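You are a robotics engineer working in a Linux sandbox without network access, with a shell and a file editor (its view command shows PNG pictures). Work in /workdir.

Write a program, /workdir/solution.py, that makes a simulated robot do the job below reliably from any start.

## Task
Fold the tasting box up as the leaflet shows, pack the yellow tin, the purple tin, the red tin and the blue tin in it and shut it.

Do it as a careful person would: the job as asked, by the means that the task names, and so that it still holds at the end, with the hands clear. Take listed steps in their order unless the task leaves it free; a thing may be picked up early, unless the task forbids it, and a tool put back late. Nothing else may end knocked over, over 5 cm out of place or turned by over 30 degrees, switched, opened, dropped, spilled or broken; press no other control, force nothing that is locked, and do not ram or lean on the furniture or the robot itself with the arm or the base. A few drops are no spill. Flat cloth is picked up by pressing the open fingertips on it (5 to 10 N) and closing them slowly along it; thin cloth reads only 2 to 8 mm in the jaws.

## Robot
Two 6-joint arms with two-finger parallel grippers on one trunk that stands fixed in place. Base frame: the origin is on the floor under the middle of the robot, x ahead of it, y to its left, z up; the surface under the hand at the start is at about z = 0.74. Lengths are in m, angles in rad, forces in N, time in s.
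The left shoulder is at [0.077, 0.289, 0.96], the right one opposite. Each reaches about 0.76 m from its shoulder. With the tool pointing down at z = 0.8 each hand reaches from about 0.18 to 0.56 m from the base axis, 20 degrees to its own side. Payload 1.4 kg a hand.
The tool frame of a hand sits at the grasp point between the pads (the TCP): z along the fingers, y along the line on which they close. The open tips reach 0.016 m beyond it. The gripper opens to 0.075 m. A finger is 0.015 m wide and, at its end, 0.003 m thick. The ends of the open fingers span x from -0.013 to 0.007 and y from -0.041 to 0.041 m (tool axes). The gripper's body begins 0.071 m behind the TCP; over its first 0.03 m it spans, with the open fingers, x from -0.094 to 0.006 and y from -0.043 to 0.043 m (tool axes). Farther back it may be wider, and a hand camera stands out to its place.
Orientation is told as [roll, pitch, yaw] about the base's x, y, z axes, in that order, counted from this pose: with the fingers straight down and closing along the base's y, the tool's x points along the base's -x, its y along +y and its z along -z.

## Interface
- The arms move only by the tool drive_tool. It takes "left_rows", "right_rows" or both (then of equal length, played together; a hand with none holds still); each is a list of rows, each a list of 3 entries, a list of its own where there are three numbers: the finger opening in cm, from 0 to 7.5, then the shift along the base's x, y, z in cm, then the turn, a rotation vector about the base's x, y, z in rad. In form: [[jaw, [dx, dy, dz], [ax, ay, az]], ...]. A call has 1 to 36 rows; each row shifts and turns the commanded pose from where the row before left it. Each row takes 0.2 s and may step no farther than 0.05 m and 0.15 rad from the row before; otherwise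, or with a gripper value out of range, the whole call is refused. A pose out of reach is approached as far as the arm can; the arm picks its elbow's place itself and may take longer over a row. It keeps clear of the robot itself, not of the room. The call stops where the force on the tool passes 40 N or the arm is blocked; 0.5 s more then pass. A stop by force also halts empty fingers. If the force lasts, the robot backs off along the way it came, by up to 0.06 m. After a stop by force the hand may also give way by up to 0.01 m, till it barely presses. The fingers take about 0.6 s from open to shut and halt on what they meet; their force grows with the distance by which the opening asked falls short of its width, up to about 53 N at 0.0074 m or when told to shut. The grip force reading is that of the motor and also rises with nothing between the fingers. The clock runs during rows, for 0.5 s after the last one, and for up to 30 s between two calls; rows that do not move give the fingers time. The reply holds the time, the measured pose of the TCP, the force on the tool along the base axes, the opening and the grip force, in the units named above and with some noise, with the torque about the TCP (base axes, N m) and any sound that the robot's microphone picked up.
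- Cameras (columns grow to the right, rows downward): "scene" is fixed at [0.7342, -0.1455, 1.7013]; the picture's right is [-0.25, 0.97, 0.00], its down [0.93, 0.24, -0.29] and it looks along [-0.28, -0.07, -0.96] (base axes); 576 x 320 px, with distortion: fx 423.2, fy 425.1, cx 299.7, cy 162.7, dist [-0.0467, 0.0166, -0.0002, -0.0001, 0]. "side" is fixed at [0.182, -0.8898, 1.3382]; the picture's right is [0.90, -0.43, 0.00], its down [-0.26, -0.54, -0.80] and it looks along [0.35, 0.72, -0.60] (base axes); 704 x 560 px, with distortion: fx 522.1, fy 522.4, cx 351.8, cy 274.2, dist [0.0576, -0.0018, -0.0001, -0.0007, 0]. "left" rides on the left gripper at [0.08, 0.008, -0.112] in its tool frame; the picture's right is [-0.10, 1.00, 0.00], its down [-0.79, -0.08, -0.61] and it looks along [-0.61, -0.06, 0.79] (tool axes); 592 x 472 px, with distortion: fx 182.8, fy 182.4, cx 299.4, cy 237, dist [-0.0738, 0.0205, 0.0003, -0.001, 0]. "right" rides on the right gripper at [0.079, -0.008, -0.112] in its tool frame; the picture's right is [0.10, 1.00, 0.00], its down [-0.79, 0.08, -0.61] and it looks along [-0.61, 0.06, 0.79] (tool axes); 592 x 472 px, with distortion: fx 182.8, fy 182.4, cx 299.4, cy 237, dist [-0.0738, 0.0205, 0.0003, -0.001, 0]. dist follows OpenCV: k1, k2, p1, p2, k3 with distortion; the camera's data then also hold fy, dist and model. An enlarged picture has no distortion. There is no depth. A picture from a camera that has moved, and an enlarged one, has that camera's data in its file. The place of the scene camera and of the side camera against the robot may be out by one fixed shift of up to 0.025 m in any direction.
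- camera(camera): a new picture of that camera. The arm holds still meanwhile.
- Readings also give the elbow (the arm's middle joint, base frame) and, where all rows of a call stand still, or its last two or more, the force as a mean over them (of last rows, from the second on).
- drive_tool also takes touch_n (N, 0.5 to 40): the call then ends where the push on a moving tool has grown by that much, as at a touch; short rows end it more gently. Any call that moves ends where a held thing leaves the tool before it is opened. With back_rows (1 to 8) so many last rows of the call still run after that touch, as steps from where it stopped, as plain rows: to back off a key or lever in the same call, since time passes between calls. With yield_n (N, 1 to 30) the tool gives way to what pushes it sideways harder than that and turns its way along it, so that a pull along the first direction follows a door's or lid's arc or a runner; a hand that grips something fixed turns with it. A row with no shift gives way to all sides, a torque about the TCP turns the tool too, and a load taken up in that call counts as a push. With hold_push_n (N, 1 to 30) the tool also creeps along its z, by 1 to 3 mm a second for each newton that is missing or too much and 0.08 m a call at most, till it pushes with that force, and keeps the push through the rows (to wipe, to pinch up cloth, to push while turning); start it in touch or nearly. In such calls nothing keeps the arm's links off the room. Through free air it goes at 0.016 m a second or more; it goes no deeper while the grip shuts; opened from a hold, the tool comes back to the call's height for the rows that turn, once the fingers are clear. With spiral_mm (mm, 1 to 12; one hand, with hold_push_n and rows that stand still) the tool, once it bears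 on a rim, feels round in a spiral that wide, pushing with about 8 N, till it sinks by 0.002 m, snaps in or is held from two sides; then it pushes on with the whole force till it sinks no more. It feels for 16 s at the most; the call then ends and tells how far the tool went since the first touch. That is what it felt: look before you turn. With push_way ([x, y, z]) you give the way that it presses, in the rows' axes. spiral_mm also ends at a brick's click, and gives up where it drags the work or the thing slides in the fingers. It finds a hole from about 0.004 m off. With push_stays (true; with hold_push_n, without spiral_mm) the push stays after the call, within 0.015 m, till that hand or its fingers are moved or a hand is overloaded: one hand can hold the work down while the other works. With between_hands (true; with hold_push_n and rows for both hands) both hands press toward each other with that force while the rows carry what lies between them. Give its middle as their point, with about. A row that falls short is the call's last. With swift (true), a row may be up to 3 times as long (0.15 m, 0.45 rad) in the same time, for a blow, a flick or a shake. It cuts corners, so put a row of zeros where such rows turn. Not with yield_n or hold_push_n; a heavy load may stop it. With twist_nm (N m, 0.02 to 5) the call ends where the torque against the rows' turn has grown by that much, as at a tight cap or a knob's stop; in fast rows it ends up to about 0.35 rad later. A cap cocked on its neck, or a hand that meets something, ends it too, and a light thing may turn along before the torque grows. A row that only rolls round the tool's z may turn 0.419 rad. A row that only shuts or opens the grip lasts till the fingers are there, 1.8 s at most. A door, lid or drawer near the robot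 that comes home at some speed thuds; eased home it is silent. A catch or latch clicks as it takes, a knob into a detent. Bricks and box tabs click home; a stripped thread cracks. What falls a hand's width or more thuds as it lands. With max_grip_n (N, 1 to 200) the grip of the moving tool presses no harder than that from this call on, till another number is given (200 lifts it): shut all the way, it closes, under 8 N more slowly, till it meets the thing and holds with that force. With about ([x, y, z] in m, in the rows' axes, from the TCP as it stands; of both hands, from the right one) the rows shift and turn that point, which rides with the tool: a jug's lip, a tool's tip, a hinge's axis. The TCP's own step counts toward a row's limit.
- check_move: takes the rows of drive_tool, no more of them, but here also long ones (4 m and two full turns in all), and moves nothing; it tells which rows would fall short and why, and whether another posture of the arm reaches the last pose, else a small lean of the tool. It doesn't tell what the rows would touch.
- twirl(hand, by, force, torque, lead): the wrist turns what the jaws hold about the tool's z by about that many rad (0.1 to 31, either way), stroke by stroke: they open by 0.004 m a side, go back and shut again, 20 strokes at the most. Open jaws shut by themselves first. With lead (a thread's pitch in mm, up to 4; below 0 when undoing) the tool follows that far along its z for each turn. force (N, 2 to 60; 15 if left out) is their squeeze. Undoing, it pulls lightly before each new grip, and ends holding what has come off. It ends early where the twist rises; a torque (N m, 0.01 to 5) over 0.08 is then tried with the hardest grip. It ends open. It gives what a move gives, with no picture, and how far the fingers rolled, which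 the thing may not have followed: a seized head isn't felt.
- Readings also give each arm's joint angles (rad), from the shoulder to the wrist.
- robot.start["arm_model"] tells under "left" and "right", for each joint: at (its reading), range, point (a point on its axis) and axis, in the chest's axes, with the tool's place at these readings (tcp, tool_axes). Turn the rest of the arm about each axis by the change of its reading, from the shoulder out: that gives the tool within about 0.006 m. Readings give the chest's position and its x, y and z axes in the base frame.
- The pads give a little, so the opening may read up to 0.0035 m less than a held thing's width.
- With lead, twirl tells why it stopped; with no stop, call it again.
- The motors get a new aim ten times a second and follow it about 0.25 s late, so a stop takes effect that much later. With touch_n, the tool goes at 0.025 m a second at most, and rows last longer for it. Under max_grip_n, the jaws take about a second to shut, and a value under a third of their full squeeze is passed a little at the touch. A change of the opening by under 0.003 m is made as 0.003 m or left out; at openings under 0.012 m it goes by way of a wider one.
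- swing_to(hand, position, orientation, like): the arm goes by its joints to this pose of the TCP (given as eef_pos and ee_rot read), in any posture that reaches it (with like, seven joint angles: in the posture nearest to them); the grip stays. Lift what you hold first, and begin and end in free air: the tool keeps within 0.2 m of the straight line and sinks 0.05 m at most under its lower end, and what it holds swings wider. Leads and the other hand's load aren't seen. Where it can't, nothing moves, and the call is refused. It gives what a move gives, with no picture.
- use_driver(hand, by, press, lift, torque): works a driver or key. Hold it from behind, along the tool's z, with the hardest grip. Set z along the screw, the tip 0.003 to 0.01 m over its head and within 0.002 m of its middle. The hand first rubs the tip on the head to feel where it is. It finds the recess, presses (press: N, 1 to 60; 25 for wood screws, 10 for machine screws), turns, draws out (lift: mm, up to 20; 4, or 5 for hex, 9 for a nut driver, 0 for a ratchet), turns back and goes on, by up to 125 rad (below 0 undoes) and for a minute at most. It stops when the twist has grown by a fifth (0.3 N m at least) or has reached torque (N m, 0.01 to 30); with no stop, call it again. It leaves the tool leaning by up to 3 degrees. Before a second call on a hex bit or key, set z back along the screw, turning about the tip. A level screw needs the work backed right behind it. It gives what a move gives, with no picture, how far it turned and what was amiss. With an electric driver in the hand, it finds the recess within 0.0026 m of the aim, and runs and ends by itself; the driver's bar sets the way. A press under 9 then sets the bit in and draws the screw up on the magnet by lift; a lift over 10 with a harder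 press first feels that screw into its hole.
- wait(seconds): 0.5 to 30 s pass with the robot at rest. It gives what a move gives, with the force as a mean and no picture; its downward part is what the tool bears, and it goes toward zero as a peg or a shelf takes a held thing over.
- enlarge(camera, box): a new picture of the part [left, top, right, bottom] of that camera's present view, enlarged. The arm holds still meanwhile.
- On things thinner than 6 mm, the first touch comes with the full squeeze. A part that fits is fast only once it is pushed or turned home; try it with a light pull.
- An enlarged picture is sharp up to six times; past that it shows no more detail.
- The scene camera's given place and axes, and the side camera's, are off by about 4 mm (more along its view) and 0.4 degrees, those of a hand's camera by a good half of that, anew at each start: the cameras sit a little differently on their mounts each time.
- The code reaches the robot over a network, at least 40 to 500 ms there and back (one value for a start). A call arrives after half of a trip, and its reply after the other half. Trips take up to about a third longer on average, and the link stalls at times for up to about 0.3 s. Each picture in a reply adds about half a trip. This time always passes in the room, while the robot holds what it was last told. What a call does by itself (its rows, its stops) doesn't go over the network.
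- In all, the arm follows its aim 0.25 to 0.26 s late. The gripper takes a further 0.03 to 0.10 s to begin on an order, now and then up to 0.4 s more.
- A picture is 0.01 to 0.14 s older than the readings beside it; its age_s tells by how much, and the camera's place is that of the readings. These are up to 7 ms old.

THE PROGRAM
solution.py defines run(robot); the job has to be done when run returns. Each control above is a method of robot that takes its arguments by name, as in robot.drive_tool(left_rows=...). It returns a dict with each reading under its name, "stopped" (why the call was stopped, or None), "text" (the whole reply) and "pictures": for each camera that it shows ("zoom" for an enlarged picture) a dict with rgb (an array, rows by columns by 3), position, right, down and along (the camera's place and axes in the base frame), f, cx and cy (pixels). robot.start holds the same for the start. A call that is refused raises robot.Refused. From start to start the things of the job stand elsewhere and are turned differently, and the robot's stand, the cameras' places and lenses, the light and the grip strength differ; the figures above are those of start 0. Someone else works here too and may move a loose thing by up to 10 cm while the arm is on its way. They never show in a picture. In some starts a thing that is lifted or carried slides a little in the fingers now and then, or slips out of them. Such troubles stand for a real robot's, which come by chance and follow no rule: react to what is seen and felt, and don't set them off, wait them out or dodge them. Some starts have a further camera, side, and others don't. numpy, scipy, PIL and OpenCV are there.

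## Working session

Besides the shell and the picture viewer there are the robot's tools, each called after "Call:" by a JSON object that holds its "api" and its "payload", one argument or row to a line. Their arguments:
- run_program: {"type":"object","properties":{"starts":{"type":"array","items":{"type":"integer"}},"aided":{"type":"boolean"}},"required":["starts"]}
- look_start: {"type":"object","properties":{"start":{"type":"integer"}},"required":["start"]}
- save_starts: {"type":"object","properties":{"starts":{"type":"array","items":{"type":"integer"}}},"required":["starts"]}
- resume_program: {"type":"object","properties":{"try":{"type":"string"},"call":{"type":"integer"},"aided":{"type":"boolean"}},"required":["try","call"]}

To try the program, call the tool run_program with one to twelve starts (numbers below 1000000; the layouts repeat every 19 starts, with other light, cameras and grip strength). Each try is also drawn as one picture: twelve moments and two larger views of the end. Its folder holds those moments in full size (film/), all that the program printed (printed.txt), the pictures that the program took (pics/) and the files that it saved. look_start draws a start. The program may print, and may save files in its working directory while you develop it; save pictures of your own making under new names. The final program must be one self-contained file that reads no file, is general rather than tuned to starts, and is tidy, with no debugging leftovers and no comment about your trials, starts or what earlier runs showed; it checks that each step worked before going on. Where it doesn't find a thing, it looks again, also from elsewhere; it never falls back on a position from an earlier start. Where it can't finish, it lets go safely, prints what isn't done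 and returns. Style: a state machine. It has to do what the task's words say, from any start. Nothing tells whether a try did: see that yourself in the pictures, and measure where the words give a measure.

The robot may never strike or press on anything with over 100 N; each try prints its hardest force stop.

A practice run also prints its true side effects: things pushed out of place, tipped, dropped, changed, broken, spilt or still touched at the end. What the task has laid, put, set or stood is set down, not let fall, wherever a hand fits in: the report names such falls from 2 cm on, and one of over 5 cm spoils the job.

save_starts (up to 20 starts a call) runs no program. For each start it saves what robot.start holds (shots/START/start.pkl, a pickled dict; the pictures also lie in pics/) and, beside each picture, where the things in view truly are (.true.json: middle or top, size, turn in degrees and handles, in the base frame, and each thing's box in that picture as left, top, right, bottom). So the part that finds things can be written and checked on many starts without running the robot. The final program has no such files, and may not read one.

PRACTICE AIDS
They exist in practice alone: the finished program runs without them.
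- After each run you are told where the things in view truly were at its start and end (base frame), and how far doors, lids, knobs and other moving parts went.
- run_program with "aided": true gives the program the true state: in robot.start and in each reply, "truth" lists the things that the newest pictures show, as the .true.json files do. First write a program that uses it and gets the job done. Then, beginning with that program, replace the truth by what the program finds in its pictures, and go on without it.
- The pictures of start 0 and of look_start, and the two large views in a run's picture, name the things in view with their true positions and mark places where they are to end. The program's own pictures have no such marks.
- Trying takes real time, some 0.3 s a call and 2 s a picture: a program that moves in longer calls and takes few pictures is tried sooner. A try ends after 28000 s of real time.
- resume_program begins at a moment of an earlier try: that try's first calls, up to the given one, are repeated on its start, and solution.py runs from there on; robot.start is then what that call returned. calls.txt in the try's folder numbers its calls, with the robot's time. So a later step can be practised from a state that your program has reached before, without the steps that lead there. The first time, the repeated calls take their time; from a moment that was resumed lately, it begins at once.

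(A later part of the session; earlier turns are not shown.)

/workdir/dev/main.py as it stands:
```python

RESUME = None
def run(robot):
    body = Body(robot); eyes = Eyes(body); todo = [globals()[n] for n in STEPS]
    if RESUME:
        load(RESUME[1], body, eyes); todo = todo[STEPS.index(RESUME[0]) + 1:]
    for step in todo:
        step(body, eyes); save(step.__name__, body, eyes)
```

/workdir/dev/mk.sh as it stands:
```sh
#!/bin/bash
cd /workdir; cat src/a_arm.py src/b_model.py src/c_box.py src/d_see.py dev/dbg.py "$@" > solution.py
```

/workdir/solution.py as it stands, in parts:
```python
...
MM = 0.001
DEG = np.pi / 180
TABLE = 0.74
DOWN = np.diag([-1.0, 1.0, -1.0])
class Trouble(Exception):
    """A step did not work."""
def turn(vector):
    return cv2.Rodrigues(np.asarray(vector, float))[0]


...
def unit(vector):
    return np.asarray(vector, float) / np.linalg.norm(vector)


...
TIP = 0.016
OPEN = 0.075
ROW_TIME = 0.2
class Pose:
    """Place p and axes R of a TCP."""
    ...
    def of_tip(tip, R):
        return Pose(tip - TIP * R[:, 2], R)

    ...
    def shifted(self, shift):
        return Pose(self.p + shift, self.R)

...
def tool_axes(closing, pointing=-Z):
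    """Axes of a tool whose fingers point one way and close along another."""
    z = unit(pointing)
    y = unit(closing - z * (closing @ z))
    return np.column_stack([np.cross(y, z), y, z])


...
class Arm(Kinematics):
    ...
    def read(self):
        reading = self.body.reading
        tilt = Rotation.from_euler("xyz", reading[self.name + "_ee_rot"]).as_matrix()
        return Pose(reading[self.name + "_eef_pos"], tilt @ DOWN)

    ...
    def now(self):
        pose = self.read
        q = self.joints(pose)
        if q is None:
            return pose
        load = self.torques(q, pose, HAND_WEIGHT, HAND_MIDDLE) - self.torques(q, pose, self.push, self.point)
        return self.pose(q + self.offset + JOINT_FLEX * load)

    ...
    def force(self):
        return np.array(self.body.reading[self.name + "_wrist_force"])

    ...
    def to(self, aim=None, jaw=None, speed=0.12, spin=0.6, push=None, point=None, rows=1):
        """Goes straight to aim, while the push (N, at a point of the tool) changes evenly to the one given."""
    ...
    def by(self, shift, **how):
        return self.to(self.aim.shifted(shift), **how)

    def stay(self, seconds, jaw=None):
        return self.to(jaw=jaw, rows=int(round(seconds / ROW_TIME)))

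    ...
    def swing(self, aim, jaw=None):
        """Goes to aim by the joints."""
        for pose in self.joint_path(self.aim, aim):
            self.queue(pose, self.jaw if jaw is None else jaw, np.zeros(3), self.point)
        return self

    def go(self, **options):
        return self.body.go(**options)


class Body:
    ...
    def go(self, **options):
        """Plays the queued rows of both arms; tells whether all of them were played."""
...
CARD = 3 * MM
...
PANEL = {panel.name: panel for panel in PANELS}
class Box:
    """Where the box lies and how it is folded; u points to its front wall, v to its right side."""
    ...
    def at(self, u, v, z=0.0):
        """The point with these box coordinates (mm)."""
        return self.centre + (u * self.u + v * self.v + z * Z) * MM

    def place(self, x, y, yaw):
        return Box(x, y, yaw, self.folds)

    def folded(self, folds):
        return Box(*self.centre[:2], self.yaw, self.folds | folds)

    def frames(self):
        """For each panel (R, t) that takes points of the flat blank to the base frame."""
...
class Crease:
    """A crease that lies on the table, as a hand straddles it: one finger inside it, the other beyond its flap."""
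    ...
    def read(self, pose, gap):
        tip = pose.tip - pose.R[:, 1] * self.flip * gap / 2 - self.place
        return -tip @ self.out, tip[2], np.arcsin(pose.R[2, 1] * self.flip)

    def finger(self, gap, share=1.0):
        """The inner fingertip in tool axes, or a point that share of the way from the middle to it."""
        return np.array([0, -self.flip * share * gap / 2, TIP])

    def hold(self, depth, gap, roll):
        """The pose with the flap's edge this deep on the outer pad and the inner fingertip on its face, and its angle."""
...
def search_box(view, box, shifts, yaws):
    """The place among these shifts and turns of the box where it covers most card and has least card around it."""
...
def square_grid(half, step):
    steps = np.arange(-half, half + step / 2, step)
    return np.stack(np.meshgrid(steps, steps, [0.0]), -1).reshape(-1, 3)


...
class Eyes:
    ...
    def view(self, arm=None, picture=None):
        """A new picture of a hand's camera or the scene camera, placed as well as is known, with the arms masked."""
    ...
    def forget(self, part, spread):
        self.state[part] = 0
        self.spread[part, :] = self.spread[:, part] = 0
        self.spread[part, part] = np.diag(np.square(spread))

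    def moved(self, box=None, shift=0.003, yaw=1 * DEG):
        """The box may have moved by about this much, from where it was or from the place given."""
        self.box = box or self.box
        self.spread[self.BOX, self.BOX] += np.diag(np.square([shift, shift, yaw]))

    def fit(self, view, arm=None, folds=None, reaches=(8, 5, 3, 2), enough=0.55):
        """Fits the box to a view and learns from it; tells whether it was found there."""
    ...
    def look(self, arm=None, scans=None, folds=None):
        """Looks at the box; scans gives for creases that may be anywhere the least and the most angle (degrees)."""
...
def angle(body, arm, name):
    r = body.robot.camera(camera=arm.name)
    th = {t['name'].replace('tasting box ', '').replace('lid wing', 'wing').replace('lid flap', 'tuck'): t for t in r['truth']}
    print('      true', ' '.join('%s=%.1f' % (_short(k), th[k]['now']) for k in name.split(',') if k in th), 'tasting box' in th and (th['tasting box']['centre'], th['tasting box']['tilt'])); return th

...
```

```bash
cd /workdir && cat > dev/g1.py <<'EOF'

def show(arm, cr, tag):
    a, z, r = cr.read(arm.now, arm.gap)
    print('%-6s t%.0f a %.1f z %.1f psi %.1f g %.1f Fg %.0f F %.0f %.0f' % (tag, arm.body.reading['t'], a / MM, z / MM, r / DEG, arm.gap / MM, arm.grip, arm.force @ cr.out, arm.force[2]))

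FLAPS = {'right side': (0, 81.5, 50), 'left side': (0, -81.5, 50), 'inner wall': (135, 0, 51.5), 'tuck': (-284.5, 0, 42.8),
         'right wing': (-222, 77.5, 41.5), 'left wing': (-222, -77.5, 41.5)}
def crease_of(box, name, flip):
    u, v, length = FLAPS[name]; out = PANEL[name].out
    return Crease(box.at(u, v), out[0] * box.u + out[1] * box.v, length * MM, flip)

LEVEL = -2.5 * DEG
def land(arm, pose, press, point):
    for attempt in range(3):
        if arm.to(pose, speed=0.016).to(push=-press * Z, point=point).go():
            return
    raise Trouble('cannot press')

def first_lift(arm, cr):
    L = cr.length; start = min(20 * MM, OPEN - L - 5 * MM); gap = L + start + 5 * MM + (3 * MM if L < 0.045 else 0)
    arm.to(cr.pose(start, 0.010, LEVEL, gap), jaw=gap, speed=0.07).go()
    a = cr.read(arm.now, gap)[0]
    land(arm, cr.pose(start + (start - a) / 2, CARD - MM, LEVEL - 1 * DEG, gap), 24, cr.finger(gap, 0.6)); show(arm, cr, 'down')
    inside = cr.read(arm.now, gap)[0]; g = L + inside
    arm.to(cr.pose(inside, CARD - MM, LEVEL - 1 * DEG, g), jaw=L - 10 * MM, point=cr.finger(g, 0.7), rows=4).go(max_grip_n=16); show(arm, cr, 'close')
    g = arm.gap; inside = cr.read(arm.now, g)[0]
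    n = 18
    for t in np.arange(1, n + 1) / n:
        arm.to(cr.pose(inside - 2 * MM * t, CARD, LEVEL + t * (20 * DEG - LEVEL), g - t * 4 * MM), spin=9, push=-24 * Z, point=cr.finger(g))
    arm.stay(0.6).go(); show(arm, cr, 'roll')
    inside, _, roll = cr.read(arm.now, arm.gap)
    arm.to(cr.pose(inside + 4 * MM, CARD + 2 * MM, roll, OPEN), jaw=OPEN, push=0, rows=3).to(cr.pose(start, 0.06, LEVEL, OPEN)).go(max_grip_n=200)

def pinched(arm):
    return 1.4 * MM < arm.gap < 5 * MM and arm.grip > 5

def draw_up(arm, cr, rest, most=25 * DEG, press=12):
    L = cr.length; gap = L * np.cos(rest) + 14 * MM; level = -np.arcsin(CARD / gap)
    arm.to(cr.pose(3 * MM, 0.012, level, gap), jaw=gap, speed=0.07).go()
    a = cr.read(arm.now, gap)[0]
    land(arm, cr.pose(3 * MM + (3 * MM - a) / 2, CARD - MM, level, gap), press, cr.finger(gap, 0.6))
    depth = max(5 * MM, L * np.sin(rest) - 1.5 * MM); gap = L * np.cos(rest) - 2 * MM
    arm.to(cr.pose(0, CARD, level, gap), jaw=gap, point=cr.finger(gap), rows=3).go(); show(arm, cr, 'close')
    roll = level
    while gap > 0:
        gap = gap - 5 * MM if gap > 9 * MM else 0
        roll = min(most, roll + 6 * DEG)
        pose, th = cr.hold(depth, max(CARD, gap + min(arm.grip, 20) / 7000 * (gap > 0)), roll)
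        arm.to(pose, jaw=gap, point=cr.finger(gap), rows=3).go()
    show(arm, cr, 'drawn')
    if not pinched(arm):
        arm.stay(0.6).go(); show(arm, cr, 'drawn')
    return pinched(arm)

def held_at(arm, cr):
    inside, height, roll = cr.read(arm.now, CARD)
    return (height - CARD / 2) / np.cos(roll), roll

def bend(arm, cr, radius, rolls, press=8, spin=0.4):
    n = int(abs(rolls[1] - rolls[0]) / spin / ROW_TIME) + 1
    for roll in np.linspace(*rolls, n + 1)[1:]:
        arm.to(cr.hold(cr.length - radius, CARD, roll)[0] if False else pinch_pose(cr, radius, roll), push=-press * Z, point=TIP * Z, spin=9, speed=0.2)
    return arm

def pinch_pose(cr, radius, roll):
    R = turn(roll * cr.axis) @ tool_axes(cr.flip * cr.out)
    return Pose.of_tip(cr.place + CARD / 2 * Z - radius * R[:, 2], R)

def let_go(arm, cr, radius, roll, gap=0.04):
    arm.to(pinch_pose(cr, radius, roll), jaw=gap, push=0, rows=3).by(0.07 * Z).go(max_grip_n=200)

def take_flap(eyes, arm, name, flip, names=None):
    for attempt in range(4):
        cr = crease_of(eyes.box, name, flip)
        arm.swing(cr.pose(20 * MM, 0.07, LEVEL, OPEN), jaw=OPEN).go(max_grip_n=200)
        eyes.moved(); eyes.look(arm, {name: (0, 3 if attempt == 0 else 90)})
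        cr = crease_of(eyes.box, name, flip); rest = eyes.box.folds[name] + (eyes.box.folds['wall top'] if name == 'inner wall' else 0)
        if rest < 5 * DEG:
            first_lift(arm, cr)
        elif draw_up(arm, cr, rest):
            return cr
        else:
            arm.to(jaw=OPEN, push=0, rows=3).by(0.05 * Z).go()
    raise Trouble(name)

def begin(body, eyes):
    body.left.swing(Pose([0.28, 0.28, 0.92], DOWN)); body.right.swing(Pose([0.33, -0.15, 0.93], DOWN)).go()
    v = eyes.view(); eyes.box = search_box(v, Box(0.38, -0.1, 90 * DEG), square_grid(0.24, 0.016), np.arange(-64, 65, 8) * DEG)
    eyes.forget(eyes.BOX, [0.02, 0.02, 0.1]); eyes.fit(v, reaches=(20, 14, 10, 6, 3, 2))
    eyes.fit(eyes.view(body.right), body.right, reaches=(20, 14, 10, 6, 3, 2))

WORK = (0.35, -0.12, 88 * DEG)
def side(body, eyes, name, s, drag):
    R = body.right
    cr = take_flap(eyes, R, name, s); radius, roll = held_at(R, cr)
    if drag:
        bend(R, cr, radius, (roll, 0), 3).go(max_grip_n=35)
        eyes.moved(eyes.box.place(*WORK), 0.005, 3 * DEG); cr = crease_of(eyes.box, name, s); roll = 0
        R.to(pinch_pose(cr, radius, 0), push=0, speed=0.06, spin=0.25).go(); show(R, cr, 'drag')
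    bend(R, cr, radius, (roll, 52 * DEG)).stay(5).go(max_grip_n=35); show(R, cr, 'over'); angle(body, R, name)
    bend(R, cr, radius, (52 * DEG, -3 * DEG), 3, 0.6); let_go(R, cr, radius, -3 * DEG)
    eyes.moved(eyes.box.folded({name: 85 * DEG}), 0.008, 3 * DEG); eyes.look(R, {name: (50, 120)})

def side1(body, eyes): side(body, eyes, 'right side', 1, True)
def side2(body, eyes): side(body, eyes, 'left side', -1, False)

FINGER_EDGES = np.array([(x0 + t * (x1 - x0), s * (y0 + t * (y1 - y0)), z0 + t * (z1 - z0)) for (x0, y0, z0), (x1, y1, z1) in
                         [((6.5, 2.7, 15), (8, 6.5, -14)), ((8, 6.5, -14), (8, 19, -45)), ((-5, 2.7, 15), (-26, 6.5, -14)), ((-26, 6.5, -14), (-45, 19, -45))]
                         for s in (1, -1) for t in np.linspace(0, 1, 8)]) * MM

def leaning(box, arm, lean, back=0.0):
    """closing along u, the hand leaning toward its own end of the box"""
    return turn(back * box.u) @ tool_axes(box.u, -np.cos(lean) * Z - np.sin(lean) * arm.side * box.u)

def ear_path(box, name, R, angles, radius=0.034, height=0.028):
    poses = []
    for a in angles:
        F, t = box.folded({name: a}).frames()[name]; panel = PANEL[name]
        out, n = F @ panel.out, F[:, 2]
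        out, n = unit(out * [1, 1, 0]), unit(n * [1, 1, 0])
        hinge = F @ (panel.crease * [1, 1, 1]) + t
        edges = (FINGER_EDGES - TIP * Z) @ R.T
        edges = edges[edges[:, 2] + height < 0.05]
        w = np.exp((edges @ n - (edges @ n).max()) / 0.002); touch = w @ edges / w.sum()
        tip = hinge + radius * out - n * (CARD / 2 + (edges @ n).max()) - out * (touch @ out)
        poses.append((Pose.of_tip(np.r_[tip[:2], TABLE + height], R), n))
    return poses

def hold_base(arm, box, u, lean=15 * DEG, v=0):
    pose = Pose.of_tip(box.at(u, v, 3), leaning(box, arm, lean))
    arm.swing(pose.shifted(0.09 * Z), jaw=0).to(pose.shifted(0.009 * Z), speed=0.08).go(max_grip_n=20)
    land(arm, pose.shifted(-MM * Z), 18, TIP * Z)

def ears(body, eyes, end):
    pusher, holder = (body.right, body.left) if end == 'back' else (body.left, body.right)
    box = eyes.box
    if holder is body.left:
        pusher.swing(Pose.of_tip(box.at(-130, 0, 120), leaning(box, pusher, 10 * DEG)), jaw=0).go()
        holder.swing(Pose.of_tip(box.at(110, 0, 110), leaning(box, holder, 15 * DEG)), jaw=OPEN).go(max_grip_n=200); eyes.look(holder)
    else:
        pusher.to(push=0).by(0.09 * Z).swing(Pose.of_tip(box.at(130, 0, 120), leaning(box, pusher, 10 * DEG))).go()
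    hold_base(holder, eyes.box, 60 * holder.side)
    for hand in ('left', 'right'):
        name = '%s %s ear' % (hand, end); box = eyes.box
        R = leaning(box, pusher, (10 if pusher is body.right else 20) * DEG)
        path = ear_path(box, name, R, np.arange(-20, 136, 8) * DEG)
        pusher.swing(path[0][0].shifted(0.06 * Z), jaw=0).go(); eyes.look(pusher)
        path = ear_path(eyes.box, name, R, np.arange(-20, 136, 8) * DEG)
        pusher.to(path[0][0].shifted(0.06 * Z)).to(path[0][0], speed=0.08)
        for k, (pose, n) in enumerate(path[1:]):
            pusher.to(pose, push=n * 2.5 * k / len(path))
        pusher.stay(3).go(); print('   F', pusher.force, (pusher.now.p - pusher.aim.p) * 1000); angle(body, pusher, name + ',%s side' % hand)
        for pose, n in path[-2:8:-2]:
            pusher.to(pose, push=0)
        pusher.by(0.06 * Z).go()
        eyes.moved(); eyes.look(pusher, {name: (20, 120)}, {hand + ' side': 5 * DEG})
def ears1(body, eyes): ears(body, eyes, 'back')
def ears2(body, eyes): ears(body, eyes, 'front')
EOF
dev/mk.sh dev/g1.py dev/main.py; echo "STEPS=['begin','side1','side2','ears1','ears2']" >> solution.py; cat dev/dry.py
```

```text
import sys, pickle, json, glob, numpy as np, runpy, io, contextlib
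from scipy.spatial.transform import Rotation as Ro
class Fake:
    class Refused(Exception): pass
    def __init__(s,n):
        s.start=pickle.load(open(f'shots/{n}/start.pkl','rb'))
        th={}
        for f in glob.glob(f'shots/{n}/pics/*.true.json'):
            for t in json.load(open(f))['things']: th[t['name'],str(t.get('centre'))]=t
        s.start['truth']=list(th.values()); s.s=dict(s.start); s.n=0; s.p=0
    def drive_tool(s,left_rows=None,right_rows=None,**k):
        s.s=dict(s.s); s.n+=1
        for h,rows in(('left',left_rows),('right',right_rows)):
            if not rows: continue
            assert len(rows)<=36
            p=np.array(s.s[h+'_eef_pos']); R=Ro.from_euler('xyz',s.s[h+'_ee_rot'])
            for j,d,a in rows:
                assert 0<=j<=7.5 and np.linalg.norm(d)<=5 and np.linalg.norm(a)<=0.15,(j,d,a)
                p=p+np.array(d)/100; R=Ro.from_rotvec(a)*R
            s.s[h+'_eef_pos']=p.tolist(); s.s[h+'_ee_rot']=R.as_euler('xyz').tolist(); s.s[h+'_finger_gap']=j/100; n=len(rows)
        s.s['t']+=0.2*n+0.5; s.s['text']=''
        return s.s
    def camera(s,camera): s.p+=1; return s.s
    def wait(s,seconds): return s.s
    def enlarge(s,camera,box): s.p+=1; r=dict(s.s); r['pictures']={'zoom':s.start['pictures'][camera]}; return r
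f=Fake(int(sys.argv[1])); o=io.StringIO()
try:
    with contextlib.redirect_stdout(o): runpy.run_path('solution.py')['run'](f)
finally:
    L=[l for l in o.getvalue().split('\n') if l.startswith('!!')]; print('\n'.join(L[:12])); print('dry: calls',f.n,'pics',f.p,'t',round(f.s['t']))
```

Call:
{"api": "run_program", "payload": {
  "starts": [7],
  "aided": true
}}

```text
start 7: the program crashed; ended at 135 s after 77 calls; force stops 0; side effects: none; picture: runs/030_start7/film.png
truly, at the start (base frame, m): tasting box middle [0.398, -0.071, 0.741], turned 160.0 degrees; tin middle [0.63, 0.222, 0.756], turned 114.0 degrees; tasting box inside top [0.397, -0.072, 0.743], turned 160.0 degrees; tin middle [0.432, 0.213, 0.756], turned -101.0 degrees; tin middle [0.398, 0.382, 0.756], turned 32.0 degrees; tin middle [0.54, 0.317, 0.756], turned -172.0 degrees; tasting box right side middle [0.297, -0.034, 0.741], turned to -0.0 degrees (shut 90.0, open 0.0); tasting box right back ear middle [0.261, -0.134, 0.741], turned to 0.0 degrees (shut 90.0, open 0.0); tasting box right front ear middle [0.334, 0.067, 0.741], turned to -0.0 degrees (shut 90.0, open 0.0); tasting box back wall middle [0.361, -0.171, 0.741], turned to -0.0 degrees (shut 90.0, open 0.0); tasting box front wall middle [0.434, 0.03, 0.741], turned to -0.0 degrees (shut 90.0, open 0.0); tasting box right lid wing middle [0.235, -0.237, 0.741], turned to 0.0 degrees (shut 90.0, open 0.0); tasting box wall top middle [0.444, 0.056, 0.741], turned to -0.0 degrees (shut 90.0, open 0.0); tasting box inner wall middle [0.453, 0.083, 0.741], turned to -0.0 degrees (shut 90.0, open 0.0); tasting box lid middle [0.327, -0.267, 0.741], turned to -0.0 degrees (shut 90.0, open 0.0); tasting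 box left side middle [0.498, -0.107, 0.741], turned to -0.0 degrees (shut 90.0, open 0.0)
truly, at the end (base frame, m): tasting box middle [0.274, -0.174, 0.742], turned -160.0 degrees; tin middle [0.63, 0.222, 0.756], turned 114.0 degrees; tasting box inside top [0.274, -0.175, 0.743], turned -160.0 degrees; tin middle [0.432, 0.213, 0.756], turned -101.0 degrees; tin middle [0.398, 0.382, 0.756], turned 32.0 degrees; tin middle [0.54, 0.317, 0.756], turned -172.0 degrees; tasting box left side middle [0.374, -0.138, 0.745], turned to 7.6 degrees (shut 90.0, open 0.0); tasting box left back ear middle [0.409, -0.238, 0.745], turned to 0.2 degrees (shut 90.0, open 0.0); tasting box left front ear middle [0.338, -0.037, 0.745], turned to 0.5 degrees (shut 90.0, open 0.0); tasting box back wall middle [0.309, -0.274, 0.742], turned to 0.0 degrees (shut 90.0, open 0.0); tasting box front wall middle [0.238, -0.073, 0.742], turned to 0.4 degrees (shut 90.0, open 0.0); tasting box right side middle [0.194, -0.202, 0.767], turned to 83.9 degrees (shut 90.0, open 0.0); tasting box wall top middle [0.228, -0.046, 0.742], turned to -0.0 degrees (shut 90.0, open 0.0); tasting box inner wall middle [0.219, -0.02, 0.742], turned to -0.0 degrees (shut 90.0, open 0.0); tasting box right back ear middle [0.227, -0.303, 0.766], turned to -6.2 degrees (shut 90.0, open 0.0); tasting box right front ear middle [0.156, -0.102, 0.766], turned to -6.0 degrees (shut 90.0, open 0.0)
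truly, parts that move: tasting box right side turns from 90 (shut) to 0 (open) degrees: -0 at the start, -0 to 145.3 on the way, 83.9 at the end; tasting box right back ear turns from 90 (shut) to 0 (open) degrees: 0 at the start, -20.5 to 0.1 on the way, -6.2 at the end; tasting box right front ear turns from 90 (shut) to 0 (open) degrees: -0 at the start, -20.2 to -0 on the way, -6 at the end; tasting box back wall turns from 90 (shut) to 0 (open) degrees: -0 at the start, -0.1 to 1.1 on the way, 0 at the end; tasting box front wall turns from 90 (shut) to 0 (open) degrees: -0 at the start, -0 to 0.5 on the way, 0.4 at the end; tasting box right lid wing turns from 90 (shut) to 0 (open) degrees: 0 at the start, 0 to 0 on the way, 0 at the end; tasting box wall top turns from 90 (shut) to 0 (open) degrees: -0 at the start, -0 to -0 on the way, -0 at the end; tasting box inner wall turns from 90 (shut) to 0 (open) degrees: -0 at the start, -0 to -0 on the way, -0 at the end
 right [ 0.3   -0.118  0.766] [-0.165  0.1    0.253] [ 0.521  1.265  1.004  1.7    0.429 -1.206]
!! right [ 0.3   -0.118  0.766] [-0.165  0.1    0.253] [ 0.521  1.265  1.004  1.7    0.429 -1.206]
!! right [ 0.3   -0.118  0.766] [-0.165  0.1    0.253] [ 0.521  1.265  1.004  1.7    0.429 -1.206]
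!! right [ 0.3   -0.118  0.766] [-0.165  0.1    0.253] [ 0.521  1.265  1.004  1.7    0.429 -1.206]
!! right [ 0.3   -0.118  0.766] [-0.165  0.1    0.253] [ 0.521  1.265  1.004  1.7    0.429 -1.206]
!! right [ 0.3   -0.118  0.766] [-0.165  0.1    0.253] [ 0.521  1.265  1.004  1.7    0.429 -1.206]
over   t54 a 62.8 z 20.8 psi 42.1 g 3.2 Fg 36 F 5 18
      true rs=145.3 ([0.384, -0.098, 0.741], 0)
  look5 r q0.50 0.351 -0.109 88 err -3 -2 -1 tilt 0 rs=95/85 rfe=0/-6 rbe=0/-6
SAVED side1 t57.6
  look6 r q0.75 0.356 -0.107 88 err 2 0 -1 tilt 0 rs=95/85 rfe=0/-6 rbe=0/-6 ls=1/0
down   t65 a 21.0 z -2.0 psi -3.1 g 74.5 Fg 0 F -5 23
close  t67 a 9.0 z -3.6 psi -1.8 g 59.4 Fg 12 F 2 22
roll   t72 a 10.0 z -1.8 psi 18.5 g 57.0 Fg 14 F 2 22
  look7 r q0.79 0.359 -0.105 88 err 3 3 -1 tilt 0 rs=95/84 rfe=0/-6 rbe=0/-6 ls=2/6
down   t79 a 20.2 z -0.5 psi -3.3 g 74.2 Fg 0 F -4 22
close  t81 a 6.3 z -2.6 psi -1.8 g 56.4 Fg 12 F 2 23
roll   t86 a 4.5 z -0.8 psi 19.2 g 50.8 Fg 9 F 3 21
  look8 r q0.71 0.360 -0.104 88 err 3 4 0 tilt 0 rs=95/84 rfe=0/-6 rbe=0/-6 ls=8/10
close  t95 a -6.1 z -1.3 psi -1.9 g 47.3 Fg 0 F 3 10
drawn  t107 a 54.6 z 4.3 psi 15.3 g 0.0 Fg 42 F 1 -1
drawn  t108 a 54.7 z 4.2 psi 15.2 g 0.0 Fg 42 F 0 0
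  look9 r q0.59 0.310 -0.153 98 err 5 -14 -0 tilt 0 rs=95/84 ls=10/8
close  t119 a -7.2 z -1.0 psi -1.5 g 46.7 Fg 0 F 2 10
drawn  t131 a 63.1 z 6.9 psi 14.2 g 0.0 Fg 41 F 2 -2
drawn  t133 a 63.0 z 6.9 psi 14.2 g 0.0 Fg 40 F 0 -0
Traceback (most recent call last):
  File "solution.py", line 1007, in run
    step(body, eyes); save(step.__name__, body, eyes)
    ~~~~^^^^^^^^^^^^
  File "solution.py", line 946, in side2
    def side2(body, eyes): side(body, eyes, 'left side', -1, False)
                           ~~~~^^^^^^^^^^^^^^^^^^^^^^^^^^^^^^^^^^^^
  File "solution.py", line 936, in side
    cr = take_flap(eyes, R, name, s); radius, roll = held_at(R, cr)
  File "solution.py", line 925, in take_flap
    raise Trouble(name)
<run_path>.Trouble: left side
```

```bash
cd /workdir; grep -v '^!!' runs/030_start7/printed.txt | head -16; grep '^!!' runs/030_start7/printed.txt | head -3; cat dev/looks.py; python3 dev/looks.py 030 2 700 5 6 7 8
```

```text
SAVED begin t2.7
  look3 r q0.92 0.394 -0.072 70 err -4 -1 -0 tilt 0 rs=1/-0
down   t11 a 18.1 z 1.3 psi -2.1 g 74.5 Fg 0 F -2 25
close  t13 a 16.6 z 1.3 psi -2.1 g 70.7 Fg 16 F 0 24
roll   t18 a 14.4 z 1.6 psi 18.9 g 64.5 Fg 10 F 1 22
  look4 r q0.94 0.392 -0.071 70 err -4 -1 -0 tilt 0 rs=7/9
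close  t26 a -2.6 z 1.0 psi -2.6 g 48.6 Fg 6 F 1 10
drawn  t40 a 21.5 z 37.7 psi 24.2 g 1.9 Fg 54 F 4 9
drag   t45 a 10.0 z 44.0 psi -1.7 g 2.4 Fg 34 F -1 2
over   t54 a 62.8 z 20.8 psi 42.1 g 3.2 Fg 36 F 5 18
      true rs=145.3 ([0.384, -0.098, 0.741], 0)
  look5 r q0.50 0.351 -0.109 88 err -3 -2 -1 tilt 0 rs=95/85 rfe=0/-6 rbe=0/-6
SAVED side1 t57.6
  look6 r q0.75 0.356 -0.107 88 err 2 0 -1 tilt 0 rs=95/85 rfe=0/-6 rbe=0/-6 ls=1/0
down   t65 a 21.0 z -2.0 psi -3.1 g 74.5 Fg 0 F -5 23
close  t67 a 9.0 z -3.6 psi -1.8 g 59.4 Fg 12 F 2 22
!! right [ 0.298 -0.118  0.768] [-0.049  0.105  0.245] [ 0.534  1.164  1.141  1.584  0.41  -1.164]
!! right [ 0.3   -0.118  0.766] [-0.165  0.1    0.253] [ 0.521  1.265  1.004  1.7    0.429 -1.206]
!! right [ 0.3   -0.118  0.766] [-0.165  0.1    0.253] [ 0.521  1.265  1.004  1.7    0.429 -1.206]
# looks.py RUN cols width n n n: shows logged looks with the true folds drawn
exec(open('/workdir/dev/vlib.py').read())
def restore(path):
    e=pickle.load(open(path,'rb')); body=Body(Stub(e['reading'])); eyes=Eyes(body)
    eyes.state,eyes.spread,eyes.mounts,eyes.greys=e['state'],e['spread'],e['mounts'],e['greys']; eyes.box=e['box'] and Box(*e['box'])
    for a,(f,p) in zip(body.arms,e['push']): a.push,a.point=f,p; a.correct(eyes.state[eyes.LASTING[a.name]]+eyes.state[eyes.PASSING[a.name]])
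    eyes.picture=lambda cam:e['reply']['pictures'][cam]
    return e,body,eyes,getattr(body,e['cam'],None)
def true_folds(e): return {t['name'].replace('tasting box ','').replace('lid wing','wing').replace('lid flap','tuck'):t['now']*DEG for t in e['reply'].get('truth',[]) if 'now' in t}
if __name__=='__main__':
    d=glob.glob(f'/workdir/runs/{sys.argv[1]}*')[0]; ims=[]
    for n in sys.argv[4:]:
        e,body,eyes,arm=restore(f'{d}/look{int(n):03d}.pkl'); eyes.box=eyes.box.folded(true_folds(e)); v=eyes.view(arm); eyes.fit(v,arm,reaches=(14,9,5,3,2),enough=0)
        v.rgb=v.rgb*min(1.6,150/np.median(v.rgb[...,0])); im=draw(v)[:700 if arm else 640]; cv2.putText(im,n,(10,40),0,1.2,(0,255,255),2); ims.append(im)
    tile(ims,int(sys.argv[2]),w=int(sys.argv[3]))
```

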